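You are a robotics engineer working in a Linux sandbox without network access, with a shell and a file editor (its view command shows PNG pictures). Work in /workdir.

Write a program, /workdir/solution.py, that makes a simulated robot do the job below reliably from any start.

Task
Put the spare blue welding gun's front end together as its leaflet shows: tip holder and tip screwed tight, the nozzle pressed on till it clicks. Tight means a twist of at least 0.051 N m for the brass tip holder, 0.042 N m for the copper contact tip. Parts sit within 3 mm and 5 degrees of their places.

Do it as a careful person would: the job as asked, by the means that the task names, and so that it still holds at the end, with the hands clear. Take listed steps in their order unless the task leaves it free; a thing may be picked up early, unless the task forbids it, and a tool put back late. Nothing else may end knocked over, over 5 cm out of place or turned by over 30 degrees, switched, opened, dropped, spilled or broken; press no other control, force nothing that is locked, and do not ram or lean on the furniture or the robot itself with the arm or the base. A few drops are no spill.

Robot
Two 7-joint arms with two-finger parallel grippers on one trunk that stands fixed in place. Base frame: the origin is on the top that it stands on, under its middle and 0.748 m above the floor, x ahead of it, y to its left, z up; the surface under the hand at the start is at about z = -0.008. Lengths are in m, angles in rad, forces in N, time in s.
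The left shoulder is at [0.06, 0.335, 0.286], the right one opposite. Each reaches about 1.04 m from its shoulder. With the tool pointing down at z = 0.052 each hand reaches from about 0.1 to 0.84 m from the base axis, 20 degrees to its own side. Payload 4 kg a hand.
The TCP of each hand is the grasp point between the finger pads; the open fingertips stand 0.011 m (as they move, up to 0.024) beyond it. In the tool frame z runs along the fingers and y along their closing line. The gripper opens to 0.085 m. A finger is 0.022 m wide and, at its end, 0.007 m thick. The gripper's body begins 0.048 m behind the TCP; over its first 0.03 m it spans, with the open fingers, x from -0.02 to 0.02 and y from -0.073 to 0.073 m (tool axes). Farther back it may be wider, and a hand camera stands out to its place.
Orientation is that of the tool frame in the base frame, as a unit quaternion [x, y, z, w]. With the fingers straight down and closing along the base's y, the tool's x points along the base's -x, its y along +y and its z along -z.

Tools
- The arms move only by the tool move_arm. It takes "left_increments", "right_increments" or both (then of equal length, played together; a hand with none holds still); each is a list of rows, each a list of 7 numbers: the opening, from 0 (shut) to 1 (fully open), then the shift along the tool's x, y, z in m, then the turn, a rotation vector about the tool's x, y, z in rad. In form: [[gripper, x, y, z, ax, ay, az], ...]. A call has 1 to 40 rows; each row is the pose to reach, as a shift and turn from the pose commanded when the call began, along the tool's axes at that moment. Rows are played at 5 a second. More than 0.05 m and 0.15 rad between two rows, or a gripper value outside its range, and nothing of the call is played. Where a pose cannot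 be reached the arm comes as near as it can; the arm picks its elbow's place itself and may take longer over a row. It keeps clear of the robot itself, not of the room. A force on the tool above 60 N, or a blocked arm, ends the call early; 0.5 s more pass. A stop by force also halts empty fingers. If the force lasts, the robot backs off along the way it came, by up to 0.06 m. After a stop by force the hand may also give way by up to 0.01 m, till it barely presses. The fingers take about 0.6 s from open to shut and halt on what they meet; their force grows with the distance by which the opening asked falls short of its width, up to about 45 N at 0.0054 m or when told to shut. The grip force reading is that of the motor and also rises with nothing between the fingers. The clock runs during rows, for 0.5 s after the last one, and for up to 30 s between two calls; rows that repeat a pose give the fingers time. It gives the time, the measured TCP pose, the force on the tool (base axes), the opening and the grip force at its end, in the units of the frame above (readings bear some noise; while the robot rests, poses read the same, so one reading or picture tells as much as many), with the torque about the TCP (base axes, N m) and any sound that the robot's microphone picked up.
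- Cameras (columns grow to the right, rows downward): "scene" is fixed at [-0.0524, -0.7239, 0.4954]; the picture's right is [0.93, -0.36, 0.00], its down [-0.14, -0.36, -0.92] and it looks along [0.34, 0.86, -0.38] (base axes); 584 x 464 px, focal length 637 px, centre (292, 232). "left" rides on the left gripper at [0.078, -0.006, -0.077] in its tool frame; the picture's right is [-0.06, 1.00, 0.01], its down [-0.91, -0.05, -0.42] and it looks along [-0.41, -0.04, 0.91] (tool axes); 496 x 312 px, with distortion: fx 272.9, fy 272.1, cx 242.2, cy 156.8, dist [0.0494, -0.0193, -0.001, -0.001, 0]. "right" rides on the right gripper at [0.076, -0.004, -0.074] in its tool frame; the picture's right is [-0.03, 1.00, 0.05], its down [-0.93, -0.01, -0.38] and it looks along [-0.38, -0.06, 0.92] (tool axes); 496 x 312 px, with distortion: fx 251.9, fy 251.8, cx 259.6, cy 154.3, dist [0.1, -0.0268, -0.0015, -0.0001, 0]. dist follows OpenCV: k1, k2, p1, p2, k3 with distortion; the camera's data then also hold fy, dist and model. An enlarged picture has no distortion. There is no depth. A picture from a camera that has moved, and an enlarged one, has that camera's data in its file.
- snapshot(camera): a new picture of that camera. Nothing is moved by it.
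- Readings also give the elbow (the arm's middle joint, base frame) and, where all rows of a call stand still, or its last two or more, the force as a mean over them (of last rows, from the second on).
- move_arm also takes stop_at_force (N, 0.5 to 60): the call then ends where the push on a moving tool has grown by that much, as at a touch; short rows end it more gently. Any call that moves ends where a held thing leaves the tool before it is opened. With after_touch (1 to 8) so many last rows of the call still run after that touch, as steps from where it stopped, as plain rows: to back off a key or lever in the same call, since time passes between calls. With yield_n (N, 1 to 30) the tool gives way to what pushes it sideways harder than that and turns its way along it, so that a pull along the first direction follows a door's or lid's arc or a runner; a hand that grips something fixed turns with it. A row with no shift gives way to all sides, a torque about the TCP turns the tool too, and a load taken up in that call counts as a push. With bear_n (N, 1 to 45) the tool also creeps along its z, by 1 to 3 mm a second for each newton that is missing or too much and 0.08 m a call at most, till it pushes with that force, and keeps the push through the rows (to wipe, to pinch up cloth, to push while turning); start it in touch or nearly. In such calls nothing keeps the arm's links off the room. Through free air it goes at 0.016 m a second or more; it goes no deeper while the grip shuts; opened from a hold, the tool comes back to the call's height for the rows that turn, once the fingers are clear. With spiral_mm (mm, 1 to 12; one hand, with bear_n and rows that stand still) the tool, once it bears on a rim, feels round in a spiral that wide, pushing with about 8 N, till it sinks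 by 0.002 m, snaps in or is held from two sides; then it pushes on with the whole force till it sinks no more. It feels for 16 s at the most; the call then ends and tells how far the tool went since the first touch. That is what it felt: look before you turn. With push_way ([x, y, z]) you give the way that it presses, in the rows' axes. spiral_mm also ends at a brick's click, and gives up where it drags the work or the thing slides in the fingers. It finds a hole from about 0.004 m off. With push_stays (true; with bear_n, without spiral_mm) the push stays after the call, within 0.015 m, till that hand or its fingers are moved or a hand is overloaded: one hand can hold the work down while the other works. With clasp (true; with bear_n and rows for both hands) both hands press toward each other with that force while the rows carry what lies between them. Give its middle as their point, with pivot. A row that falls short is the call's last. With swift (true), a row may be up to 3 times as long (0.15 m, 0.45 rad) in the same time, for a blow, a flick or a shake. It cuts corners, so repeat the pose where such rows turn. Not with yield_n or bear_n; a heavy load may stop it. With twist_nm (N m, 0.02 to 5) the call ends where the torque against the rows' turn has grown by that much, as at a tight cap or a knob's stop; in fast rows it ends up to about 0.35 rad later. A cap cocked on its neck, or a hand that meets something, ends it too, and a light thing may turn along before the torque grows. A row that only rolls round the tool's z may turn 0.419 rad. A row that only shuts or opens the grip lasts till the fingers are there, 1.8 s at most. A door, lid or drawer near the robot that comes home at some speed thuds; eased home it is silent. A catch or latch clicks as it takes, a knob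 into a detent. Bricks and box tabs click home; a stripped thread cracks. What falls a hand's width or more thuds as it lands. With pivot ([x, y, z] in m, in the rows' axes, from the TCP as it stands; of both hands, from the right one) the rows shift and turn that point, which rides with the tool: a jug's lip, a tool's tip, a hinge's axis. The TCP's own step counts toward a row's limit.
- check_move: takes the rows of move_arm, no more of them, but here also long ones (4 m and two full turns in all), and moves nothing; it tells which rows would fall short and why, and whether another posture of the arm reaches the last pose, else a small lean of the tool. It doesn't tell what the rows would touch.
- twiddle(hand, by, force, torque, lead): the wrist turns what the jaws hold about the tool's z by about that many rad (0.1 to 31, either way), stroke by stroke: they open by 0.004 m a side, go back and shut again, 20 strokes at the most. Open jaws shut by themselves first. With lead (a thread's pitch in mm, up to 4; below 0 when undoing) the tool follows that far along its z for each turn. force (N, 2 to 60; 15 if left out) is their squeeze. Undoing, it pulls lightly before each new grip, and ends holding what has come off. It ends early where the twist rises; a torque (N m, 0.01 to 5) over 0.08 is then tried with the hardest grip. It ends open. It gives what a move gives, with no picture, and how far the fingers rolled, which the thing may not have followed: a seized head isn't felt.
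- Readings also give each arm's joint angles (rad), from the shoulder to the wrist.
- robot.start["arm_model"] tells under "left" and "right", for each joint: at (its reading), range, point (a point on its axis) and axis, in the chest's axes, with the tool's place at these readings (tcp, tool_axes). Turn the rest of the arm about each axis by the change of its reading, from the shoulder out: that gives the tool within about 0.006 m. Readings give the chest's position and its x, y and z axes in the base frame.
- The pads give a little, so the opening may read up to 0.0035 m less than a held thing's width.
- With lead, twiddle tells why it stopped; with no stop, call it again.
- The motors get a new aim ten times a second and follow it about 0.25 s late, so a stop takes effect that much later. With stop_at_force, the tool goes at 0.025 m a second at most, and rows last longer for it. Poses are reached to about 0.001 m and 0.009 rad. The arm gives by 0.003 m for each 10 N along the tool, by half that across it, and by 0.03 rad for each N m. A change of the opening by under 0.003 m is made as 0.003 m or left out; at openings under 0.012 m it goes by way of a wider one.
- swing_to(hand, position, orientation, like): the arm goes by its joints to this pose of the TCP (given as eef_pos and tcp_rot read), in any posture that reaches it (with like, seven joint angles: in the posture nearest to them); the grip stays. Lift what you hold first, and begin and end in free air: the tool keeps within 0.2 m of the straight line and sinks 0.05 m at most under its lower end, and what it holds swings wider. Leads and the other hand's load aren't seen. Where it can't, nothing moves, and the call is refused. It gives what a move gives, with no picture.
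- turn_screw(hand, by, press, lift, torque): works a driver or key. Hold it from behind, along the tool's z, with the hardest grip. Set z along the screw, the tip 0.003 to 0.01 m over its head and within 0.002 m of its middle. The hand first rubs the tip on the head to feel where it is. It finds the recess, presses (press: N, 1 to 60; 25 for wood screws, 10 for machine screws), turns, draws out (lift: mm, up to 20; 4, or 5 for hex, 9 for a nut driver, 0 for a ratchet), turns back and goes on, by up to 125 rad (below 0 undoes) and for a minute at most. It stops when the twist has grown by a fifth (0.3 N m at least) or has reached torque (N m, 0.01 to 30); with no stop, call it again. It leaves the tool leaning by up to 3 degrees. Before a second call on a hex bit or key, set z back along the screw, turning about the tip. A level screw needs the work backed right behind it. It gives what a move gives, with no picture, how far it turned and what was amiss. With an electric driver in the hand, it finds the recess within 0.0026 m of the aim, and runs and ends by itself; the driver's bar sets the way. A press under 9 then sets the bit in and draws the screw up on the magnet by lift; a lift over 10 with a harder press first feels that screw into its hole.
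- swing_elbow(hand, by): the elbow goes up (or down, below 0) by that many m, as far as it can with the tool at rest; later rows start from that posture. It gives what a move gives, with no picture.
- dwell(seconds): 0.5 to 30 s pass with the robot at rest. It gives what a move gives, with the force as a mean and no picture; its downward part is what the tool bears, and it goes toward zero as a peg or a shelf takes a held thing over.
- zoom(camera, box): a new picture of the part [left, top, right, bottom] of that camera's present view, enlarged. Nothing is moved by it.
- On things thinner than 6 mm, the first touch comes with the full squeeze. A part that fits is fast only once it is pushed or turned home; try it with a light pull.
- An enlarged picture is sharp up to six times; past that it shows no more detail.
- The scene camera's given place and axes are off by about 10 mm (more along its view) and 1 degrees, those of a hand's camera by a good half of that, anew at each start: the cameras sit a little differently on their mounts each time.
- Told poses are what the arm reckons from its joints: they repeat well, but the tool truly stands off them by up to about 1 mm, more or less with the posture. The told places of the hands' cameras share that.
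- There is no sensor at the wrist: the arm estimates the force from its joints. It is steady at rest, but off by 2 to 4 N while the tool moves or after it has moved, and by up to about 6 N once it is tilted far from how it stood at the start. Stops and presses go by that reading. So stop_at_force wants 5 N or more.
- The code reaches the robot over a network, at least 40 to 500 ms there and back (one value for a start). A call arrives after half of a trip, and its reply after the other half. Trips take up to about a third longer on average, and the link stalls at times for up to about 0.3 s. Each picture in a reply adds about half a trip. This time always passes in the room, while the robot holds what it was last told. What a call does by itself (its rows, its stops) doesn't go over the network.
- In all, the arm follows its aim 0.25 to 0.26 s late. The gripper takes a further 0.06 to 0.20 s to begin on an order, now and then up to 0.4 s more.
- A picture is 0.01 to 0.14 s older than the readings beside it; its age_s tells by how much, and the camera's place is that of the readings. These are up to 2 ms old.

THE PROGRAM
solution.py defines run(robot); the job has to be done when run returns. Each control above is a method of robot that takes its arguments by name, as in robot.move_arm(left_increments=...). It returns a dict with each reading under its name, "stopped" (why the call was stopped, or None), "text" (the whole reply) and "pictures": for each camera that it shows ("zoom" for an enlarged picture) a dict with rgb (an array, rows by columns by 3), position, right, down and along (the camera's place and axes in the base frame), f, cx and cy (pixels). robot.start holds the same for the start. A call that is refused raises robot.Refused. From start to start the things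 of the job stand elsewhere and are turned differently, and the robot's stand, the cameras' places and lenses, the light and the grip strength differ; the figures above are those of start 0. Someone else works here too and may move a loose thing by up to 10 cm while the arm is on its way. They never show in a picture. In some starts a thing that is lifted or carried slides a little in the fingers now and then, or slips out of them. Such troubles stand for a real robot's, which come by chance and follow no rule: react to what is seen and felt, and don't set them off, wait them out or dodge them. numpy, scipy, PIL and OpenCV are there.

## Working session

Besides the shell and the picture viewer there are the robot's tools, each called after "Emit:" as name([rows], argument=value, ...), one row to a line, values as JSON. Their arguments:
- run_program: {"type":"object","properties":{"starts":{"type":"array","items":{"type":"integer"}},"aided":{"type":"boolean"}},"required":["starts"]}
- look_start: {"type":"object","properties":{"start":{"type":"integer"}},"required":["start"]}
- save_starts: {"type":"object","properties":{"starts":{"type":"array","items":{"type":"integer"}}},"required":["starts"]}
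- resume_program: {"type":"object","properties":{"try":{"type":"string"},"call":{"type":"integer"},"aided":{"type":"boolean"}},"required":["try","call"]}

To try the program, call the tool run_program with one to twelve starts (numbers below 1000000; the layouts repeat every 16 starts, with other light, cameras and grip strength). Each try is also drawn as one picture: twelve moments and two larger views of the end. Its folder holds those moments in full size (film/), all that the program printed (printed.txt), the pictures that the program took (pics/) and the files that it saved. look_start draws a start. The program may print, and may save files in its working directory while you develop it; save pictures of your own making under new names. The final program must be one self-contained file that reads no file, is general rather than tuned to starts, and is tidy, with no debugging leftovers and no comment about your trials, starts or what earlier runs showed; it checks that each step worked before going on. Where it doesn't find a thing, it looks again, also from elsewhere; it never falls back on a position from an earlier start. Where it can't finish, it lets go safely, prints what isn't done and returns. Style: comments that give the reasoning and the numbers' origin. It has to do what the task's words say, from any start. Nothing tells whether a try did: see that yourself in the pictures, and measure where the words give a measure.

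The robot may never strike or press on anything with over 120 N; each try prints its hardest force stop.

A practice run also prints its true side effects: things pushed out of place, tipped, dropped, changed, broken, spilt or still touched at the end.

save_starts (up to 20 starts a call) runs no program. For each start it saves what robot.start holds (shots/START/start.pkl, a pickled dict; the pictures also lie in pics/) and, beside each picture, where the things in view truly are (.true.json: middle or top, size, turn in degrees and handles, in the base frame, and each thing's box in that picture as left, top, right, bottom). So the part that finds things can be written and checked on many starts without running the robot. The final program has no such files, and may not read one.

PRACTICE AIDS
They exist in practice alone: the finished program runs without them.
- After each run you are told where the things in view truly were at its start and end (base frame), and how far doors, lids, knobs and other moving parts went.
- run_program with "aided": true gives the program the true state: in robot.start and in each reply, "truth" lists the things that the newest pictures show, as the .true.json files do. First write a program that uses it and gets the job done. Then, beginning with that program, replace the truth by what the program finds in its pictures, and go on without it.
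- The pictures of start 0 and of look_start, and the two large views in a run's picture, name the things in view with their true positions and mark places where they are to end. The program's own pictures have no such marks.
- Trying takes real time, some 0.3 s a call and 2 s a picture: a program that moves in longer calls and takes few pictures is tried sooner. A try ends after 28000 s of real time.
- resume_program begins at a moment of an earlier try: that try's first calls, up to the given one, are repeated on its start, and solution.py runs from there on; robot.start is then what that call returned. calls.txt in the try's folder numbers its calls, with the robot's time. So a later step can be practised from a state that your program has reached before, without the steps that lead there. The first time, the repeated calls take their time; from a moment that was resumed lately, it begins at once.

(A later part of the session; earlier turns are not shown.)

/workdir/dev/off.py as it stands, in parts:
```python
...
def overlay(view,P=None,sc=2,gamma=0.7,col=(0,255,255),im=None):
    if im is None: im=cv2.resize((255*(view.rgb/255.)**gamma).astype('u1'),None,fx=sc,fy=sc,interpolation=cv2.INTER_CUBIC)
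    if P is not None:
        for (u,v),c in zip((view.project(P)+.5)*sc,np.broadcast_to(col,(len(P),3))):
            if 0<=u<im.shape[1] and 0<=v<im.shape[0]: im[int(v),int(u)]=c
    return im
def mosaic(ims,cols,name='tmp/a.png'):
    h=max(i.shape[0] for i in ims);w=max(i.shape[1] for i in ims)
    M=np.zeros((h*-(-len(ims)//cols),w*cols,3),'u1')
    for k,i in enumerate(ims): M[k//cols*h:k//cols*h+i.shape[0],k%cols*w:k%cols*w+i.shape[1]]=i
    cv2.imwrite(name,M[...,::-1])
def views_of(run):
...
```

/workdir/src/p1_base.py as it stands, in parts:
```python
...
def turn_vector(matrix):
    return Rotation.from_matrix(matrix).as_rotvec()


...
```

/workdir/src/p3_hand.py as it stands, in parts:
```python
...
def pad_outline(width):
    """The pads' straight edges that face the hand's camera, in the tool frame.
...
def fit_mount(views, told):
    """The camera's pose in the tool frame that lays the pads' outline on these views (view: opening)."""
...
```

```bash
cd /workdir && cat > dev/lg.sh <<'E'
#!/bin/bash
# lg.sh RUN [from to] : condensed log
grep -v "zoom\|views_round\|look_down\|travel<\|calibrate" /workdir/runs/$1*/log.txt -h | sed "s/{'stop_at_force': 10.0}/G/; s/move_ //; s/<fit//; s/<put_on_neck//; s/<drive_home//" | cut -c1-${W:-200} | sed -n "${2:-1},${3:-999}p"
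E
chmod +x dev/lg.sh; dev/lg.sh 023 | sed -n '/^237/,$p'
```

```text
237 454.9 l release  [283.7, 20.8, 202.3] F [0.7, -0.2, 0.8] w 27.2  
239 457.6 l height_on_neck  [279.8, 28.8, 219.7] F [-1.9, -1.7, 0.0] w 51.2  
  # on neck spring 0.4311 0.626 excess -0.6 [-0.4 -0. ] gap [0.1 0.5 0.7] tilt 0
  # grasp tip holder left cost 0.3427 room 1.0126 az -2.0944 lean 0.0 mid [-2.     -0.     17.7352] True
  # plan 11 True 2.878
  # measure tip holder 0.4729 [ 0.4 -1.   1.5] [0. 0. 1.] gap [0.1 0.4 0.4] tilt 0
  # fitted gap [-0.   0.4  1. ] tilt 0
  # grasp tip holder left cost 0.3709 room 0.9698 az -1.9903 lean 0.0 mid [-4.     -0.     17.7352] True
  # plan 12 True 2.8731
254 481.9 l pick_up  [314.3, -126.3, 103.0] F [-1.8, -0.3, 0.3] w 27.2  
255 485.4 l pick_up G [314.2, -126.0, 46.9] F [-1.8, -1.4, 2.0] w 27.2  
256 487.5 l pick_up  [314.2, -126.1, 47.0] F [-2.0, -1.4, 2.1] w 12.8  
257 489.1 l pick_up  [314.2, -126.2, 68.8] F [-1.6, -2.0, 1.8] w 12.8  
  # neck 0.4841 0.5905 [-0.4  0.4 -1.2] [ 0.0679 -0.0292  0.1485]
  # hold tip holder 0.2948 0.3348 [-2.  0.  2.] 0.0
267 501.6 l put_on_neck  [281.5, 25.2, 207.1] F [-0.7, -0.8, 2.2] w 12.8  
268 503.5 l lower G [281.3, 25.0, 192.7] F [-1.9, -1.0, 5.5] w 12.8  
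  # lowered tip holder short 0.6192 gap [0.4 0.2 1.8] tilt 0
269 505.6 l release  [281.4, 25.0, 191.7] F [-2.0, -1.0, 2.1] w 22.8  
270 507.3 l release  [281.4, 25.2, 215.2] F [-2.0, 1.8, 0.6] w 22.8  
272 510.0 l height_on_neck  [279.0, 28.3, 249.3] F [0.3, 0.2, 0.7] w 50.8  
  # on neck tip holder 0.4778 0.8856 excess 5.6 [-0. -0.] gap [0.5 0.5 1.4] tilt 0
279 517.8 l drive_home  [279.2, 29.3, 224.1] F [0.1, 0.4, 0.4] w 20.8  
280 520.5 l lower G [279.4, 28.8, 194.0] F [0.1, -0.9, 0.8] w 20.8  
281 583.0 twidd l screw {'by': 31, 'lead': 1.25, 'torque': 0.11} [279.4, 27.9, 189.9] F [-0.6, -0.9, 0.8] w 19.6  {'fingers rolled': 16.581, 'strokes': 6}
282 643.4 twidd l screw {'by': 31, 'lead': 1.25, 'torque': 0.11} [279.9, 29.0, 187.8] F [-0.5, -1.8, -0.5] w 19.6 the twist at the wrist rose to the torque asked for {'fingers rolled': 9.652, 'strokes
283 645.5 l release  [279.9, 29.0, 187.8] F [-0.5, -1.8, -0.5] w 29.6  
284 647.2 l release  [279.7, 29.2, 221.0] F [-2.9, 0.3, 1.0] w 29.6  
286 652.9 l height_on_neck  [279.5, 28.5, 249.0] F [-2.3, 0.2, 1.5] w 51.6  
  # on neck tip holder 0.5234 0.89 excess -0.0 [-0. -0.] gap [0.5 0.5 0.8] tilt 0
  # grasp diffuser left cost 0.3418 room 0.9109 az -1.309 lean 0.0 mid [ 0.  0. 17.] True
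  # plan 13 True 2.9617
  # measure diffuser 0.5687 [ 0.4 -1.   0.9] [0. 0. 1.] gap [-0.   0.5  1.2] tilt 0
  # fitted gap [-0.   0.7  0.6] tilt 0
  # grasp diffuser left cost 0.3213 room 1.0205 az -1.2929 lean 0.0 mid [ 0.  0. 17.] True
  # plan 14 True 2.9158
301 676.5 l pick_up  [208.8, -181.3, 80.4] F [-0.9, 0.5, 1.6] w 26.4  
302 679.8 l pick_up G [208.8, -181.3, 27.5] F [-3.4, 0.8, 0.6] w 26.4  
303 681.9 l pick_up  [208.8, -181.4, 27.7] F [-3.2, 0.8, 0.8] w 18.4  
304 683.6 l pick_up  [208.5, -181.3, 49.7] F [-1.9, -0.6, -0.5] w 18.4  
  # neck 0.4945 0.5436 [-0.4 -0.  -0.6] [-0.3186  0.0247 -0.0191]
  # hold diffuser 0.3841 0.4101 [ 1.5  0.  -2. ] 0.0
314 694.9 l put_on_neck  [278.7, 28.6, 221.7] F [-1.9, 0.8, 0.6] w 18.4  
315 698.0 l lower G [278.7, 28.4, 185.1] F [-1.2, -0.5, 3.0] w 18.4  
  # lowered diffuser short -0.584 gap [-0.3  0.4  0.2] tilt 0
316 700.0 l release  [278.7, 28.4, 185.1] F [-1.2, -0.3, 2.7] w 28.4  
317 702.0 l release  [279.0, 28.7, 226.6] F [-2.2, -2.4, 0.9] w 28.8  
319 704.6 l height_on_neck  [279.4, 28.2, 244.6] F [-2.3, 0.6, 1.8] w 51.6  
  # on neck diffuser 0.49 0.5802 excess 0.2 [-0.6 -0.4] gap [-0.1  0.1  1. ] tilt 0
  # grasp contact tip left cost 0.3676 room 1.0559 az -1.5708 lean 0.0 mid [ 0.      0.     19.2394] True
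  # plan 15 True 3.0558
  # measure contact tip 0.4631 [ 0.6 -0.4  0.6] [0. 0. 1.] gap [0.2 0.1 1.3] tilt 0
  # fitted gap [ 0.1 -0.2  2.1] tilt 0
  # grasp contact tip left cost 0.3497 room 1.0581 az -1.6828 lean 0.0 mid [ 0.     -0.     18.2394] True
  # plan 16 True 2.9032
334 727.7 l pick_up  [319.5, -154.3, 99.3] F [-1.2, 1.2, 1.4] w 17.6  
335 731.2 l pick_up G [318.9, -154.3, 41.9] F [0.1, -0.3, 3.0] w 17.6  
336 733.3 l pick_up  [319.0, -154.3, 42.1] F [0.1, -0.3, 2.9] w 10.0  
337 735.0 l pick_up  [319.1, -153.8, 64.8] F [-0.8, -0.1, -0.9] w 10.0  
  # neck 0.5011 0.504 [-0.  -0.4  1.2] [ 0.0228 -0.1429  0.4218]
  # hold contact tip 0.1587 0.2139 [-1.5 -0.   2.5] 0.0
347 746.5 l put_on_neck  [279.2, 28.7, 228.3] F [-3.6, 0.2, 0.8] w 9.6  
348 748.3 l lower G [279.6, 28.2, 213.7] F [-3.4, 0.9, 4.0] w 9.6  
  # lowered contact tip short 0.7705 gap [0.6 0.3 1.9] tilt 0
349 750.5 l release  [279.5, 28.3, 212.3] F [-2.0, 0.4, 1.4] w 19.6  
350 752.0 l release  [279.4, 28.0, 238.1] F [-3.6, 1.3, 0.8] w 19.6  
352 754.7 l height_on_neck  [279.4, 28.4, 272.4] F [-0.4, -0.8, 0.7] w 51.6  
  # on neck contact tip 0.499 0.9954 excess 4.0 [-0. -0.] gap [0.5 0.5 1.1] tilt 0
359 762.9 l drive_home  [279.1, 28.6, 246.5] F [0.6, -1.5, 3.3] w 17.6  
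360 765.5 l lower G [279.6, 28.7, 214.8] F [0.4, -0.8, 1.9] w 17.6  
361 828.6 twidd l screw {'by': 31, 'lead': 1.0, 'torque': 0.085} [279.7, 29.0, 211.1] F [-1.8, -0.1, -0.3] w 15.2  {'fingers rolled': 16.581, 'strokes': 6}
362 876.3 twidd l screw {'by': 31, 'lead': 1.0, 'torque': 0.085} [279.0, 28.1, 208.9] F [-1.7, 0.6, 2.2] w 15.2 the twist at the wrist rose to the torque asked for {'fingers rolled': 6.528, 'strokes':
363 878.6 l release  [279.0, 28.1, 208.9] F [-1.5, 0.7, 2.2] w 25.2  
364 880.3 l release  [278.6, 28.2, 244.0] F [-0.9, -0.2, 1.7] w 25.2  
366 885.5 l height_on_neck  [279.1, 28.9, 272.5] F [-3.2, 0.3, -0.1] w 51.2  
  # on neck contact tip 0.4562 0.9941 excess 0.0 [-0. -0.] gap [0.5 0.5 1.1] tilt 0
  # grasp nozzle left cost 0.2884 room 4.4963 az -1.0472 lean 0.0 mid [ 0.      0.     20.5042] True
  # plan 17 True 3.4418
  # measure nozzle 0.4859 [ 0.  -0.4  2.1] [0. 0. 1.] gap [0.8 0.1 1.9] tilt 0
  # fitted gap [0.6 0.2 1.6] tilt 0
  # grasp nozzle left cost 0.2859 room 4.6409 az -0.9216 lean 0.0 mid [ 0.      0.     20.5042] True
  # plan 18 True 3.6079
381 910.1 l pick_up  [364.6, -100.9, 156.2] F [-2.7, -0.1, 1.6] w 33.2  
382 914.4 l pick_up G [364.5, -100.4, 75.8] F [-2.5, 0.5, -0.7] w 33.2  
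383 916.5 l pick_up  [364.6, -100.5, 76.0] F [-2.3, 0.5, -0.7] w 24.0  
384 918.1 l pick_up  [364.4, -100.7, 98.3] F [-2.3, -0.1, -0.6] w 24.0  
  # neck 0.4534 0.5911 [-0.  -0.   0.4] [-0.0843 -0.0137  0.3781]
  # hold nozzle 0.3754 0.3413 [ 0.  -0.   0.5] 0.0
394 929.8 l put_on_neck  [278.8, 29.0, 278.9] F [-2.2, 0.0, 1.7] w 24.0  
395 934.5 l lower G [279.2, 27.9, 209.4] F [-2.7, -2.0, -3.9] w 24.0 stopped in row 20 (left hand): the force on the tool changed by as much as  
  # lowered nozzle short 5.4929 gap [ 0.4 -0.4  2.2] tilt 0
396 937.2 l release  [279.2, 27.8, 209.4] F [-3.2, -0.6, 2.3] w 34.4  
397 940.3 l release  [279.0, 27.9, 318.5] F [-1.6, 0.0, -0.6] w 34.4  
399 943.0 l height_on_neck  [279.6, 28.2, 323.0] F [-2.9, 0.6, 1.3] w 51.6  
  # on neck nozzle 0.4572 0.9816 excess 19.8 [-0.  -0.6] gap [ 0.5 -0.1  1.6] tilt 0
406 951.4 l drive_home  [279.4, 28.3, 264.6] F [-2.2, 1.0, 3.9] w 32.4  
407 955.3 l lower G [280.0, 28.1, 209.6] F [-1.4, 0.3, 2.7] w 32.4  
408 957.3 l press  [280.1, 28.0, 209.8] F [-1.5, 0.2, 2.9] w 24.0  
409 960.8 l press {'bear_n': 20} [280.1, 27.6, 203.3] F [-4.9, 3.5, 19.0] w 24.0  
410 964.2 l press {'bear_n': 32} [280.1, 27.5, 203.2] F [-6.0, 4.4, 31.0] w 24.0  
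411 967.4 l press {'bear_n': 44} [280.5, 26.3, 185.9] F [-6.4, 4.5, 36.0] w 24.0  {'heard': 'snap'}
412 969.9 l release  [280.4, 26.4, 185.6] F [-2.9, -1.2, 3.9] w 34.4  
413 973.0 l release  [279.8, 27.2, 271.2] F [0.9, -1.3, -1.1] w 34.4  
415 975.6 l height_on_neck  [279.6, 28.6, 323.1] F [-2.5, 0.0, 0.4] w 51.2  
  # on neck nozzle 0.3298 0.9123 excess 1.0 [ 1.  -1.4] gap [0.5 0.1 1.8] tilt 1
```

Emit:
run_program(starts=[54,57,58,60,62,63,49,56], aided=true)

```text
start 54: the program ran to its end; ended at 676 s after 271 calls; force stops 0; side effects: none; picture: runs/024_start54/film.png
truly, at the start (base frame, m): black heat shield middle [0.199, 0.246, -0.001], turned 109.0 degrees; red insulator middle [0.148, 0.119, -0.002], turned -163.0 degrees; nozzle spring middle [0.395, 0.208, -0.001], turned 169.0 degrees; white gas diffuser middle [0.152, 0.26, 0.002], turned -91.0 degrees; brass tip holder middle [0.278, 0.133, 0.02], turned -15.0 degrees; copper contact tip middle [0.272, 0.105, 0.014], turned -84.0 degrees; gas nozzle middle [0.315, 0.159, 0.046], turned -127.0 degrees; long steel rib middle [0.335, -0.066, 0.024], turned -84.0 degrees; long steel rib middle [0.3, -0.07, 0.024], turned -84.0 degrees; black leg insert middle [0.446, 0.051, 0.002], turned -60.0 degrees; long steel rib middle [0.264, -0.074, 0.024], turned -84.0 degrees; black leg insert middle [0.475, -0.033, 0.002], turned -92.0 degrees; black leg insert middle [0.415, -0.096, 0.002], turned -84.0 degrees; long steel rib middle [0.229, -0.077, 0.024], turned -84.0 degrees; long rib comb middle [0.282, -0.072, 0.005], turned -84.0 degrees; welding gun leaflet middle [0.566, 0.369, 0.116], turned -85.0 degrees
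truly, at the end (base frame, m): black heat shield middle [0.238, 0.294, 0.112], turned 84.0 degrees; red insulator middle [0.238, 0.294, 0.125], turned -163.0 degrees; nozzle spring middle [0.395, 0.208, -0.001], turned 169.0 degrees; white gas diffuser middle [0.152, 0.26, 0.002], turned -91.0 degrees; brass tip holder middle [0.278, 0.133, 0.02], turned -15.0 degrees; copper contact tip middle [0.272, 0.105, 0.014], turned -84.0 degrees; gas nozzle middle [0.315, 0.159, 0.046], turned -127.0 degrees; dumbbell grip middle [0.161, 0.721, 0.044], turned -97.0 degrees; hand guard middle [0.272, 0.654, -0.002], turned -95.0 degrees
heat shield: in place
insulator: in place
spring: there is no room for the fingers round it
spring: there is no room for the fingers round it
spring: there is no room for the fingers round it
spring: there is no room for the fingers round it
spring: there is no room for the fingers round it
spring: there is no room for the fingers round it
spring: there is no room for the fingers round it
spring: there is no room for the fingers round it
spring: there is no room for the fingers round it
spring: there is no room for the fingers round it
Stopped: the spring could not be fitted. Not done: spring, tip holder, diffuser, contact tip, nozzle.
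cpu 291 pics 132

start 57: the program ran to its end; ended at 897 s after 370 calls; force stops 0; side effects: none; picture: runs/024_start57/film.png
truly, at the start (base frame, m): red insulator middle [0.399, -0.075, 0.002], turned 58.0 degrees; nozzle spring middle [0.262, -0.085, 0.016], turned -86.0 degrees; white gas diffuser middle [0.398, -0.179, 0.005], turned 161.0 degrees; brass tip holder middle [0.279, -0.147, 0.023], turned 51.0 degrees; copper contact tip middle [0.267, -0.183, 0.018], turned -101.0 degrees; gas nozzle middle [0.325, -0.144, 0.049], turned -74.0 degrees; long steel rib middle [0.318, -0.396, 0.024], turned -94.0 degrees; long steel rib middle [0.287, -0.394, 0.024], turned -94.0 degrees; long steel rib middle [0.255, -0.391, 0.024], turned -94.0 degrees; long steel rib middle [0.224, -0.389, 0.024], turned -94.0 degrees; welding gun leaflet middle [0.573, -0.071, 0.125], turned -90.0 degrees; black leg insert middle [0.423, -0.266, 0.005], turned -76.0 degrees; long rib comb middle [0.271, -0.392, 0.007], turned -94.0 degrees; black leg insert middle [0.45, -0.341, 0.005], turned -86.0 degrees; black leg insert middle [0.389, -0.458, 0.005], turned -45.0 degrees; black leg insert middle [0.452, -0.416, 0.005], turned -138.0 degrees
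truly, at the end (base frame, m): black heat shield middle [0.264, -0.012, 0.115], turned 38.0 degrees; red insulator middle [0.264, -0.012, 0.128], turned 39.0 degrees; white gas diffuser middle [0.264, -0.012, 0.161], turned 140.0 degrees; copper contact tip middle [0.264, -0.012, 0.183], turned 78.0 degrees; gas nozzle middle [0.265, -0.012, 0.161], turned -73.0 degrees; slotted steel plate middle [0.299, -0.679, -0.001], turned -78.0 degrees
heat shield: in place
insulator: in place
spring: in place
tip holder: in place
diffuser: in place
contact tip: in place
nozzle: in place
cpu 99 pics 121

start 58: the program ran to its end; ended at 837 s after 343 calls; force stops 0; side effects: none; picture: runs/024_start58/film.png
truly, at the start (base frame, m): red insulator middle [0.309, 0.272, 0.0], turned -8.0 degrees; nozzle spring middle [0.181, 0.213, 0.001], turned -107.0 degrees; white gas diffuser middle [0.297, 0.318, 0.004], turned -83.0 degrees; brass tip holder middle [0.285, 0.139, 0.021], turned 139.0 degrees; copper contact tip middle [0.294, 0.114, 0.016], turned -87.0 degrees; gas nozzle middle [0.323, 0.147, 0.045], turned -29.0 degrees; long steel rib middle [0.342, -0.057, 0.026], turned -84.0 degrees; long steel rib middle [0.308, -0.061, 0.026], turned -84.0 degrees; black leg insert middle [0.412, -0.023, 0.005], turned -73.0 degrees; long steel rib middle [0.273, -0.065, 0.026], turned -84.0 degrees; black leg insert middle [0.408, 0.057, 0.005], turned -84.0 degrees; long steel rib middle [0.238, -0.069, 0.026], turned -84.0 degrees; long rib comb middle [0.29, -0.063, 0.007], turned -84.0 degrees; black leg insert middle [0.476, -0.079, 0.005], turned -105.0 degrees; black leg insert middle [0.46, -0.15, 0.005], turned -62.0 degrees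; gun parts board middle [0.291, 0.16, 0.009], turned -87.0 degrees
truly, at the end (base frame, m): black heat shield middle [0.244, 0.306, 0.108], turned -33.0 degrees; red insulator middle [0.244, 0.306, 0.12], turned -32.0 degrees; nozzle spring middle [0.244, 0.306, 0.132], turned -34.0 degrees; white gas diffuser middle [0.244, 0.306, 0.152], turned -148.0 degrees; brass tip holder middle [0.244, 0.306, 0.152], turned -141.0 degrees; copper contact tip middle [0.244, 0.306, 0.173], turned -39.0 degrees; gas nozzle middle [0.244, 0.307, 0.166], turned -9.0 degrees; dumbbell grip middle [0.252, 0.723, 0.05], turned -90.0 degrees; hand guard middle [0.285, 0.634, 0.001], turned -131.0 degrees; timing sprocket middle [0.113, 0.584, 0.007], turned -54.0 degrees; timing sprocket middle [0.081, 0.687, 0.007], turned -60.0 degrees; hand guard middle [0.261, 0.534, 0.001], turned -44.0 degrees
heat shield: in place
insulator: in place
spring: in place
tip holder: in place
diffuser: in place
contact tip: in place
nozzle: the place is out of reach
nozzle: the place is out of reach
nozzle: the place is out of reach
nozzle: the place is out of reach
nozzle: the place is out of reach
nozzle: the place is out of reach
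nozzle: the place is out of reach
nozzle: the place is out of reach
nozzle: the place is out of reach
nozzle: the place is out of reach
Stopped: the nozzle could not be fitted. Not done: nozzle.
cpu 95 pics 111

start 60: the program ran to its end; ended at 72 s after 38 calls; force stops 0; side effects: none; picture: runs/024_start60/film.png
truly, at the start (base frame, m): black heat shield middle [0.409, -0.015, 0.007], turned -97.0 degrees; red insulator middle [0.18, -0.109, 0.021], turned -131.0 degrees; nozzle spring middle [0.328, -0.098, 0.007], turned 139.0 degrees; white gas diffuser middle [0.279, 0.012, 0.026], turned -3.0 degrees; brass tip holder middle [0.244, -0.057, 0.03], turned -108.0 degrees; copper contact tip middle [0.237, -0.095, 0.024], turned -98.0 degrees; gas nozzle middle [0.279, -0.066, 0.058], turned -158.0 degrees; black leg insert middle [0.398, -0.156, 0.01], turned -50.0 degrees; black leg insert middle [0.408, -0.267, 0.01], turned -91.0 degrees; long steel rib middle [0.332, -0.299, 0.032], turned -91.0 degrees; long steel rib middle [0.296, -0.299, 0.032], turned -91.0 degrees; black leg insert middle [0.407, -0.339, 0.01], turned -91.0 degrees; long steel rib middle [0.259, -0.298, 0.032], turned -91.0 degrees; long rib comb middle [0.277, -0.298, 0.013], turned -91.0 degrees; long steel rib middle [0.223, -0.297, 0.032], turned -91.0 degrees; welding gun leaflet middle [0.602, 0.11, 0.127], turned -86.0 degrees
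truly, at the end (base frame, m): black heat shield middle [0.409, -0.015, 0.007], turned -97.0 degrees; red insulator middle [0.18, -0.109, 0.021], turned -131.0 degrees; nozzle spring middle [0.328, -0.098, 0.007], turned 139.0 degrees; white gas diffuser middle [0.279, 0.012, 0.026], turned -3.0 degrees; brass tip holder middle [0.244, -0.057, 0.03], turned -108.0 degrees; copper contact tip middle [0.237, -0.095, 0.024], turned -98.0 degrees; gas nozzle middle [0.279, -0.066, 0.058], turned -158.0 degrees; dumbbell grip middle [0.321, 0.493, 0.053], turned -101.0 degrees; slotted steel plate middle [0.307, -0.584, 0.003], turned -91.0 degrees
Stopped: the cameras did not find the finger pads. Not done: heat shield, insulator, spring, tip holder, diffuser, contact tip, nozzle.
cpu 5 pics 18

start 62: the program ran to its end; ended at 988 s after 411 calls; force stops 0; side effects: none; picture: runs/024_start62/film.png
truly, at the start (base frame, m): black heat shield middle [0.372, -0.076, 0.002], turned -137.0 degrees; red insulator middle [0.13, -0.138, 0.001], turned -96.0 degrees; nozzle spring middle [0.352, 0.072, 0.001], turned 93.0 degrees; white gas diffuser middle [0.161, 0.037, 0.004], turned -89.0 degrees; brass tip holder middle [0.239, -0.022, 0.022], turned 179.0 degrees; copper contact tip middle [0.255, -0.071, 0.017], turned -91.0 degrees; gas nozzle middle [0.305, -0.023, 0.048], turned 114.0 degrees; welding gun leaflet middle [0.534, 0.058, 0.135], turned -87.0 degrees; black leg insert middle [0.355, -0.146, 0.004], turned -78.0 degrees; long steel rib middle [0.287, -0.255, 0.027], turned -91.0 degrees; black leg insert middle [0.409, -0.208, 0.004], turned -63.0 degrees; gun parts board middle [0.256, -0.022, 0.009], turned -91.0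 degrees; long steel rib middle [0.25, -0.254, 0.027], turned -91.0 degrees; long steel rib middle [0.214, -0.254, 0.027], turned -91.0 degrees; hand guard middle [0.262, 0.362, 0.0], turned -91.0 degrees; black leg insert middle [0.362, -0.294, 0.004], turned -91.0 degrees
truly, at the end (base frame, m): black heat shield middle [0.233, 0.114, 0.114], turned -146.0 degrees; nozzle spring middle [0.233, 0.115, 0.14], turned 111.0 degrees; white gas diffuser middle [0.233, 0.115, 0.161], turned -169.0 degrees; copper contact tip middle [0.233, 0.114, 0.183], turned -28.0 degrees; gas nozzle middle [0.233, 0.115, 0.161], turned 139.0 degrees; dumbbell grip middle [0.281, 0.543, 0.046], turned -139.0 degrees; rusty dumbbell disc middle [0.24, 0.669, 0.009], turned -58.0 degrees; slotted steel plate middle [0.263, -0.539, -0.003], turned -91.0 degrees
heat shield: in place
insulator: the fingers did not close on it
insulator: in place
spring: in place
tip holder: in place
diffuser: in place
contact tip: in place
nozzle: in place
cpu 115 pics 137

start 63: the program ran to its end; ended at 1702 s after 946 calls; force stops 0; side effects: none; picture: runs/024_start63/film.png
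truly, at the start (base frame, m): black heat shield middle [0.143, -0.15, 0.006], turned 160.0 degrees; red insulator middle [0.376, -0.225, 0.005], turned -111.0 degrees; nozzle spring middle [0.351, -0.078, 0.006], turned 177.0 degrees; white gas diffuser middle [0.13, -0.198, 0.009], turned 11.0 degrees; brass tip holder middle [0.269, -0.186, 0.028], turned -110.0 degrees; copper contact tip middle [0.264, -0.222, 0.022], turned -95.0 degrees; gas nozzle middle [0.321, -0.175, 0.056], turned 171.0 degrees; welding gun leaflet middle [0.544, -0.02, 0.123], turned -92.0 degrees; black leg insert middle [0.407, -0.472, 0.008], turned -122.0 degrees; black leg insert middle [0.376, -0.356, 0.008], turned -74.0 degrees; black leg insert middle [0.349, -0.52, 0.008], turned -95.0 degrees; long steel rib middle [0.28, -0.404, 0.029], turned -95.0 degrees; black leg insert middle [0.435, -0.31, 0.008], turned -62.0 degrees; long steel rib middle [0.246, -0.401, 0.029], turned -95.0 degrees; welding table leaflet middle [0.523, -0.707, 0.123], turned -101.0 degrees; long steel rib middle [0.212, -0.398, 0.029], turned -95.0 degrees
truly, at the end (base frame, m): black heat shield middle [0.254, -0.037, 0.127], turned -178.0 degrees; red insulator middle [0.254, -0.037, 0.14], turned -132.0 degrees; nozzle spring middle [0.254, -0.037, 0.154], turned 23.0 degrees; gas nozzle middle [0.255, -0.035, 0.198], turned 170.0 degrees; slotted steel plate middle [0.219, -0.691, 0.002], turned -82.0 degrees; welding table leaflet middle [0.523, -0.707, 0.123], turned -101.0 degrees
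heat shield: in place
insulator: in place
spring: in place
tip holder: in place
diffuser: in place
contact tip: in place
nozzle: it did not stay on the neck
nozzle: it is nowhere to be seen
nozzle: it is nowhere to be seen
nozzle: there is no room for the fingers round it
nozzle: there is no room for the fingers round it
nozzle: there is no room for the fingers round it
nozzle: it is nowhere to be seen
nozzle: there is no room for the fingers round it
nozzle: it is nowhere to be seen
nozzle: there is no room for the fingers round it
Stopped: the nozzle could not be fitted. Not done: nozzle.
cpu 322 pics 428

start 49: the program ran to its end; ended at 840 s after 375 calls; force stops 0; side effects: none; picture: runs/024_start49/film.png
truly, at the start (base frame, m): black heat shield middle [0.16, 0.026, 0.0], turned 7.0 degrees; red insulator middle [0.383, 0.031, -0.001], turned -95.0 degrees; nozzle spring middle [0.171, 0.065, -0.001], turned -12.0 degrees; white gas diffuser middle [0.232, 0.114, 0.002], turned 157.0 degrees; brass tip holder middle [0.269, 0.009, 0.021], turned -94.0 degrees; copper contact tip middle [0.287, -0.03, 0.015], turned -93.0 degrees; gas nozzle middle [0.341, 0.019, 0.048], turned 82.0 degrees; welding gun leaflet middle [0.557, 0.095, 0.122], turned -88.0 degrees; black leg insert middle [0.397, -0.099, 0.002], turned -104.0 degrees; hand guard middle [0.281, 0.354, -0.001], turned -49.0 degrees; long steel rib middle [0.312, -0.212, 0.025], turned -93.0 degrees; gun parts board middle [0.29, 0.021, 0.008], turned -93.0 degrees; long steel rib middle [0.275, -0.21, 0.025], turned -93.0 degrees; black leg insert middle [0.419, -0.189, 0.002], turned -118.0 degrees; long steel rib middle [0.239, -0.208, 0.025], turned -93.0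 degrees; long steel rib middle [0.203, -0.206, 0.025], turned -93.0 degrees
truly, at the end (base frame, m): black heat shield middle [0.272, 0.156, 0.117], turned 9.0 degrees; red insulator middle [0.272, 0.156, 0.13], turned 140.0 degrees; white gas diffuser middle [0.137, 0.137, 0.002], turned 173.0 degrees; brass tip holder middle [0.272, 0.156, 0.165], turned -2.0 degrees; copper contact tip middle [0.272, 0.156, 0.188], turned 25.0 degrees; gas nozzle middle [0.272, 0.156, 0.166], turned 112.0 degrees; dumbbell grip middle [0.325, 0.581, 0.046], turned -88.0 degrees; rusty dumbbell disc middle [0.269, 0.728, 0.007], turned -107.0 degrees
heat shield: in place
insulator: in place
spring: in place
tip holder: in place
diffuser: swing_to was refused: it found no way there; nothing moved
diffuser: in place
contact tip: in place
nozzle: in place
cpu 88 pics 117

start 56: the program ran to its end; ended at 2366 s after 1305 calls; force stops 0; side effects: none; picture: runs/024_start56/film.png
truly, at the start (base frame, m): black heat shield middle [0.481, 0.028, 0.009], turned -87.0 degrees; red insulator middle [0.274, 0.251, 0.003], turned 80.0 degrees; nozzle spring middle [0.244, 0.056, 0.003], turned 69.0 degrees; white gas diffuser middle [0.381, 0.208, 0.007], turned -1.0 degrees; brass tip holder middle [0.377, 0.087, 0.024], turned 146.0 degrees; copper contact tip middle [0.391, 0.047, 0.019], turned -93.0 degrees; gas nozzle middle [0.442, 0.093, 0.05], turned -149.0 degrees; long steel rib middle [0.277, -0.089, 0.027], turned -40.0 degrees; black leg insert middle [0.445, -0.025, 0.006], turned -96.0 degrees; gun parts board middle [0.394, 0.095, 0.011], turned -93.0 degrees; long steel rib middle [0.255, -0.115, 0.027], turned -40.0 degrees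; black leg insert middle [0.458, -0.097, 0.006], turned -75.0 degrees; long steel rib middle [0.233, -0.141, 0.027], turned -40.0 degrees; hand guard middle [0.415, 0.449, 0.003], turned -43.0 degrees; black leg insert middle [0.473, -0.165, 0.006], turned -68.0 degrees; long rib comb middle [0.244, -0.128, 0.009], turned -40.0 degrees
truly, at the end (base frame, m): black heat shield middle [0.338, 0.251, 0.115], turned -64.0 degrees; red insulator middle [0.338, 0.251, 0.128], turned 97.0 degrees; white gas diffuser middle [0.338, 0.251, 0.161], turned -27.0 degrees; brass tip holder middle [0.338, 0.251, 0.161], turned -156.0 degrees; copper contact tip middle [0.338, 0.251, 0.183], turned 13.0 degrees; gas nozzle middle [0.339, 0.251, 0.176], turned -134.0 degrees; dumbbell grip middle [0.376, 0.604, 0.052], turned -95.0 degrees; timing sprocket middle [0.298, 0.583, 0.009], turned -114.0 degrees
heat shield: in place
insulator: in place
spring: in place
tip holder: in place
diffuser: in place
contact tip: in place
nozzle: it did not stay on the neck
nozzle: it is nowhere to be seen
nozzle: it is nowhere to be seen
nozzle: it is nowhere to be seen
nozzle: it is nowhere to be seen
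nozzle: there is no room for the fingers round it
nozzle: it is nowhere to be seen
nozzle: it is nowhere to be seen
nozzle: there is no room for the fingers round it
nozzle: it is nowhere to be seen
Stopped: the nozzle could not be fitted. Not done: nozzle.
cpu 467 pics 637
```

```bash
cd /workdir && grep -h "# on neck\|# hold\|# slid\|# lowered" runs/024_start{57,58,62,63,49,56}/log.txt | sed 's/  # //' | sort -s -k1,3 | cut -c1-120 | awk '{printf "%s\n",$0}' | grep -v "^slid\|^hold" | sed 's/heat shield/shield/; s/tip holder/holder/; s/contact tip/tip/'
```

```text
lowered tip short 0.3612 gap [ 0.4 -0.1  0.6] tilt 0
lowered tip short 0.9672 gap [0.6 0.7 1.2] tilt 0
lowered tip short 1.369 gap [-0.4  0.3  0.9] tilt 0
lowered tip short -0.6623 gap [ 0.3 -0.7 -0.3] tilt 0
lowered tip short 0.8407 gap [0.  0.7 1.1] tilt 0
lowered tip short 0.3582 gap [0.4 0.4 1.1] tilt 0
lowered diffuser short -0.0633 gap [ 0.2 -0.4  0.5] tilt 0
lowered diffuser short 0.0237 gap [ 0.2 -0.2  0.9] tilt 0
lowered diffuser short -0.2816 gap [0.1 0.3 0.8] tilt 0
lowered diffuser short -0.9943 gap [-0.2 -0.4  0. ] tilt 0
lowered diffuser short 0.8747 gap [ 1.3 -1.2  2.4] tilt 0
lowered shield short 0.448 gap [ 0.1 -0.9  0.7] tilt 0
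lowered shield short -0.3292 gap [0.9 0.7 0.4] tilt 0
lowered shield short 0.3149 gap [0.  0.8 1.9] tilt 0
lowered shield short 0.4126 gap [ 0.2 -0.4  0.5] tilt 0
lowered shield short 0.5513 gap [0.3 0.6 0.9] tilt 0
lowered shield short -0.421 gap [-0.7 -1.4 -0.8] tilt 0
lowered insulator short 1.2554 gap [ 0.5 -0.3  2.2] tilt 0
lowered insulator short -0.7274 gap [0.9 1.1 0.5] tilt 0
lowered insulator short 0.5001 gap [ 1.  -0.5  0.9] tilt 0
lowered insulator short 0.3338 gap [-0.3 -0.2  0.9] tilt 0
lowered insulator short 0.162 gap [0.3 0.4 0.9] tilt 0
lowered insulator short -0.1353 gap [0.6 1.  1.6] tilt 0
lowered nozzle short 2.3915 gap [-0.2 -0.1  1. ] tilt 1
lowered nozzle short 1.6434 gap [0.7 0.4 1.3] tilt 0
lowered nozzle short 0.2794 gap [ 0.1 -0.7  1.7] tilt 0
lowered nozzle short 5.5864 gap [ 0.2  0.1 -0.2] tilt 0
lowered nozzle short -0.2459 gap [0.  0.4 0.5] tilt 0
lowered nozzle short 2.1178 gap [0.6 1.  1.8] tilt 0
lowered spring short 3.549 gap [-0.2  1.8 -4.3] tilt 14
lowered spring short -4.6696 gap [-0.8  1.1 -4.1] tilt 1
lowered spring short -0.5386 gap [ 0.4  0.5 -1. ] tilt 6
lowered spring short 8.5469 gap [-1.1 -2.  -3.6] tilt 8
lowered spring short -6.8136 gap [-1.3 -2.8 -6.8] tilt 0
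lowered spring short -0.4211 gap [ -0.5  -0.3 -13.3] tilt 0
lowered spring short 3.9284 gap [-0.2 -1.  -1.3] tilt 8
lowered spring short -0.9082 gap [-0.3 -0.2 -1.2] tilt 2
lowered spring short 2.8241 gap [ 0.6 -0.6 -2.6] tilt 12
lowered spring short -5.1785 gap [ 0.5 -0.4 -3.2] tilt 0
lowered holder short 0.0609 gap [ 0.5 -0.3  1.2] tilt 0
lowered holder short -0.0353 gap [0.5 0.6 0.7] tilt 0
lowered holder short 0.0293 gap [-0.3  0.4  1.7] tilt 0
lowered holder short 0.6307 gap [ 0.7 -0.8  1. ] tilt 0
lowered holder short -0.4179 gap [0.  0.5 1.1] tilt 0
lowered holder short -0.8014 gap [0.2 0.6 1.5] tilt 0
on neck tip 0.4938 0.9331 excess 5.6 [ 0.4 -0.4] gap [ 0.4 -0.5  2.1] tilt 0
on neck tip 0.4897 0.9308 excess 0.0 [-0. -0.] gap [-0.  -0.1  0.5] tilt 0
on neck tip 0.4169 0.9355 excess 5.0 [0. 0.] gap [0.8 0.6 0.9] tilt 0
on neck tip 0.4204 0.9135 excess 0.6 [0. 0.] gap [0.8 0.6 0.5] tilt 0
on neck tip 0.4526 0.9423 excess 5.0 [0.4 0. ] gap [0.  0.3 0.9] tilt 0
on neck tip 0.4418 0.9409 excess -0.6 [ 0.  -0.4] gap [-0.4 -0.1  0.3] tilt 0
on neck tip 0.5449 0.9262 excess 4.0 [ 0. -0.] gap [ 0.4 -0.5  0.4] tilt 0
on neck tip 0.4783 0.9306 excess 0.6 [ 0.  -0.4] gap [ 0.4 -0.9  1. ] tilt 0
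on neck tip 0.5279 0.943 excess 3.6 [0. 0.] gap [0.1 0.2 0.5] tilt 0
on neck tip 0.5622 0.9268 excess -0.6 [0. 0.] gap [0.1 0.2 0.3] tilt 0
on neck tip 0.4278 0.857 excess 3.4 [ 0.  -0.4] gap [0.2 0.5 1. ] tilt 0
on neck tip 0.4255 0.9035 excess -0.6 [ 0.  -0.4] gap [0.2 0.5 1. ] tilt 0
on neck diffuser 0.4909 0.6007 excess 0.2 [-0.  -0.4] gap [-0.  -0.5  0.8] tilt 0
on neck diffuser 0.621 0.6918 excess 1.0 [0. 1.] gap [0.8 1.6 1. ] tilt 0
on neck diffuser 0.5061 0.6791 excess 0.0 [0. 0.] gap [-0.4  0.3  1.1] tilt 0
on neck diffuser 0.4872 0.6099 excess -0.4 [ 0.  -0.4] gap [ 0.4 -0.9  0.6] tilt 0
on neck diffuser 0.1884 0.2594 excess -4.2 [0. 0.] gap [135.1  19.2 159.8] tilt 90
on neck diffuser 0.4874 0.6606 excess -0.4 [0.  0.4] gap [0.2 1.3 1.5] tilt 0
on neck shield 0.3018 0.7256 excess 1.0 [-0.  -0.6] gap [-0.  -0.7  1.2] tilt 0
on neck shield 0.378 0.6896 excess 0.6 [0. 0.] gap [0.8 0.6 0.4] tilt 0
on neck shield 0.3353 0.6766 excess 0.0 [0. 0.] gap [-0.4  0.3  1.7] tilt 0
on neck shield 0.2736 0.6927 excess 0.6 [ 0. -0.] gap [ 0.4 -0.5  0.8] tilt 0
on neck shield 0.3722 0.7006 excess -0.4 [0.  0.4] gap [0.1 0.6 0.1] tilt 0
on neck shield 0.3841 0.663 excess 0.6 [0.6 0.2] gap [0.8 1.1 2.5] tilt 0
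on neck insulator 0.3029 0.5609 excess 0.8 [-0. -0.] gap [-0.  -0.1  1.7] tilt 0
on neck insulator 0.2777 0.3751 excess 0.2 [0. 0.] gap [0.8 0.6 0.1] tilt 0
on neck insulator 0.2632 0.742 excess 1.2 [0.4 0. ] gap [0.  0.3 2.6] tilt 0
on neck insulator 0.3106 0.7032 excess 0.4 [ 0.6 -0. ] gap [ 0.  -0.5  1.2] tilt 0
on neck insulator 0.3112 0.7309 excess 0.6 [0.4 0.4] gap [0.5 0.6 1.4] tilt 0
on neck insulator 0.2897 0.7335 excess -0.4 [ 0.  -0.4] gap [0.2 0.5 1.1] tilt 0
on neck nozzle 0.184 0.9553 excess 12.8 [ 2.2 -1.2] gap [ 1.2 -1.3 -1.6] tilt 3
on neck nozzle 0.3704 0.9183 excess 1.0 [ 1.4 -1. ] gap [ 0.4 -1.1  1.6] tilt 1
on neck nozzle 0.4116 0.9775 excess 14.0 [ 0.  -0.4] gap [-0.4 -1.1  1.1] tilt 0
on neck nozzle 0.4243 0.9449 excess 0.2 [0.  0.4] gap [-0.4 -0.3  1.3] tilt 0
on neck nozzle 0.1381 0.9986 excess 26.6 [0.  2.2] gap [-0.6 -0.3  5.6] tilt 4
on neck nozzle 0.4212 0.9177 excess 3.0 [0.4 0.6] gap [0.5 0.8 2. ] tilt 0
on neck nozzle 0.4191 0.9215 excess 0.0 [0. 0.] gap [0.1 0.2 0. ] tilt 0
on neck nozzle 0.1334 0.9651 excess 11.6 [ 2.2 -0.2] gap [ 1.4  0.7 -1.5] tilt 3
on neck spring 0.3505 0.5938 excess 0.2 [ 0.4 -0.4] gap [ 0.4 -0.5  0.5] tilt 0
on neck spring 0.4292 0.6764 excess -0.8 [-0.4 -0.4] gap [ 0.4  0.2 -1. ] tilt 0
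on neck spring 0.3103 0.6741 excess -0.6 [0.4 0.4] gap [ 0.  -0.3  0.2] tilt 0
on neck spring 0.41 0.559 excess -2.0 [-0.6  0.6] gap [-0.2  0.1 -1.8] tilt 0
on neck spring 0.4153 0.6706 excess -1.0 [0.4 0.4] gap [ 0.5  0.6 -0.2] tilt 0
on neck spring 0.3262 0.6628 excess -1.2 [-0.4 -0. ] gap [-0.2  0.9  0.6] tilt 0
on neck holder 0.5303 0.774 excess 5.6 [-0. -0.] gap [-0.  -0.1  1.2] tilt 0
on neck holder 0.5179 0.7621 excess -0.0 [-0. -0.] gap [-0.  -0.1  0.6] tilt 0
on neck holder 0.5118 0.8313 excess 4.6 [0. 0.] gap [0.8 0.6 0.6] tilt 0
on neck holder 0.5235 0.8341 excess 0.6 [0. 0.] gap [0.8 0.6 0.6] tilt 0
on neck holder 0.5338 0.8253 excess 4.0 [0. 0.] gap [-0.4  0.3  1.1] tilt 0
on neck holder 0.5317 0.8338 excess -1.2 [ 0.  -0.4] gap [-0.4 -0.1 -0.1] tilt 0
on neck holder 0.5147 0.8437 excess 5.6 [ 0. -0.] gap [ 0.4 -0.5  0.6] tilt 0
on neck holder 0.5025 0.8543 excess 0.0 [ 0. -0.] gap [ 0.4 -0.5  1. ] tilt 0
on neck holder 0.5743 0.7972 excess 4.0 [0. 0.] gap [0.1 0.2 0. ] tilt 0
on neck holder 0.5666 0.7835 excess -0.4 [0. 0.] gap [0.1 0.2 0.6] tilt 0
on neck holder 0.5625 0.8417 excess 3.6 [ 0.  -0.6] gap [0.2 0.3 0.5] tilt 0
on neck holder 0.5411 0.8386 excess -0.6 [ 0.  -0.4] gap [0.2 0.5 1.3] tilt 0
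```

```bash
cd /workdir && cat dev/vm.py; head -40 runs/024_start60/log.txt | cut -c1-150 | grep zoom | head -8; python3 dev/vm.py runs/024_start60 3 0.7 1-6
```

```text
# vm.py dir cols scale n n n : montage of saved views
import sys,pickle,cv2,numpy as np,glob
d,cols,sc=sys.argv[1],int(sys.argv[2]),float(sys.argv[3]); ns=[]
if not d.startswith('runs'): d=sorted(glob.glob('/workdir/runs/'+(d if '_' in d else '*_start'+d)))[-1]
for a in sys.argv[4:]:
    ns+=list(range(int(a.split('-')[0]),int(a.split('-')[-1])+1))
ims=[]
for n in ns:
    try: v=pickle.load(open(f'{d}/v{n:03d}.pkl','rb'))
    except FileNotFoundError: continue
    im=cv2.resize((255*(v['rgb']/255.)**0.7).astype('u1'),None,fx=sc,fy=sc,interpolation=cv2.INTER_CUBIC if sc>1 else cv2.INTER_AREA)
    cv2.putText(im,f"{n} {v['hand'][0]} {v['who']}",(3,12),0,0.4,(255,255,0),1); ims.append(im)
h,w=ims[0].shape[:2]; M=np.zeros((h*-(-len(ims)//cols),w*cols,3),'u1')
for k,i in enumerate(ims): M[k//cols*h:k//cols*h+i.shape[0],k%cols*w:k%cols*w+i.shape[1]]=i[:h,:w]
cv2.imwrite('/workdir/tmp/a.png',M[...,::-1])
3 zoom l calibrate<find_gun v1
5 zoom l calibrate<find_gun v2
7 zoom l calibrate<find_gun v3
8 zoom l find_gun<measure_gun v4
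11 zoom r calibrate<find_gun v5
13 zoom r calibrate<find_gun v6
15 zoom r calibrate<find_gun v7
16 zoom r find_gun<measure_gun v8
```

View /workdir/tmp/a.png

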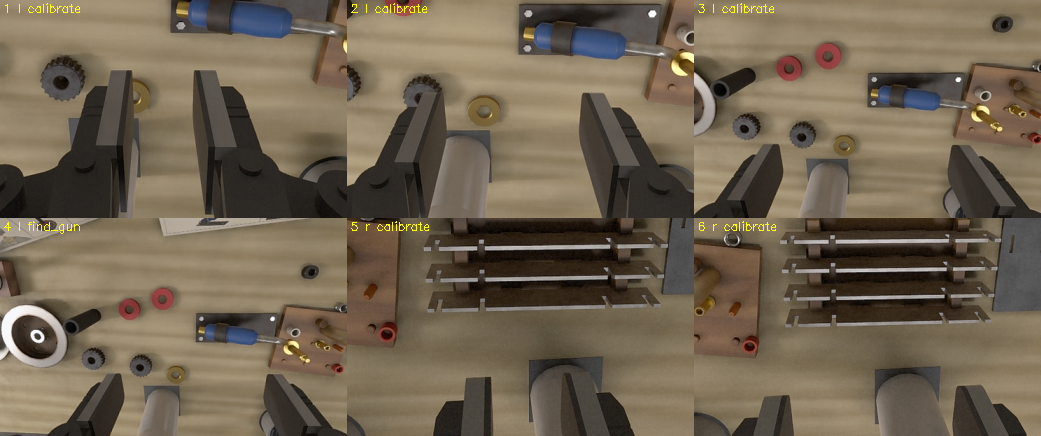

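```bash
cd /workdir && cat > tmp/t20.py <<'E'
exec(open('dev/off.py').read())
A=views_of('024_start60')
for h in('left','right'):
    C=[v for v in A if v.d['who']=='calibrate' and v.d['hand']==h][:3]
    told=C[0].d['told']; m,s=fit_mount({v:v.width for v in C},told)
    print(h,told[0],told[1][:,2],m[0],turn_vector(told[1].T@m[1]),s)
ims=[]
for v in C+[A[7]]:
    v.position,v.rotation=m; ims.append(overlay(v,pad_outline(v.width)[0],sc=1.3))
mosaic(ims,2)
E
python3 tmp/t20.py
```

```text
left [ 0.0814 -0.005  -0.0758] [-0.3711 -0.0636  0.9264] [ 0.0766 -0.0014 -0.086 ] [ 0.0005 -0.0058  0.0006] 0.9800437083045779
right [ 0.0817 -0.0049 -0.0778] [-0.3559  0.0452  0.9334] [ 0.0857 -0.0072 -0.0617] [0.0095 0.0076 0.0069] 0.6934523809523809
```

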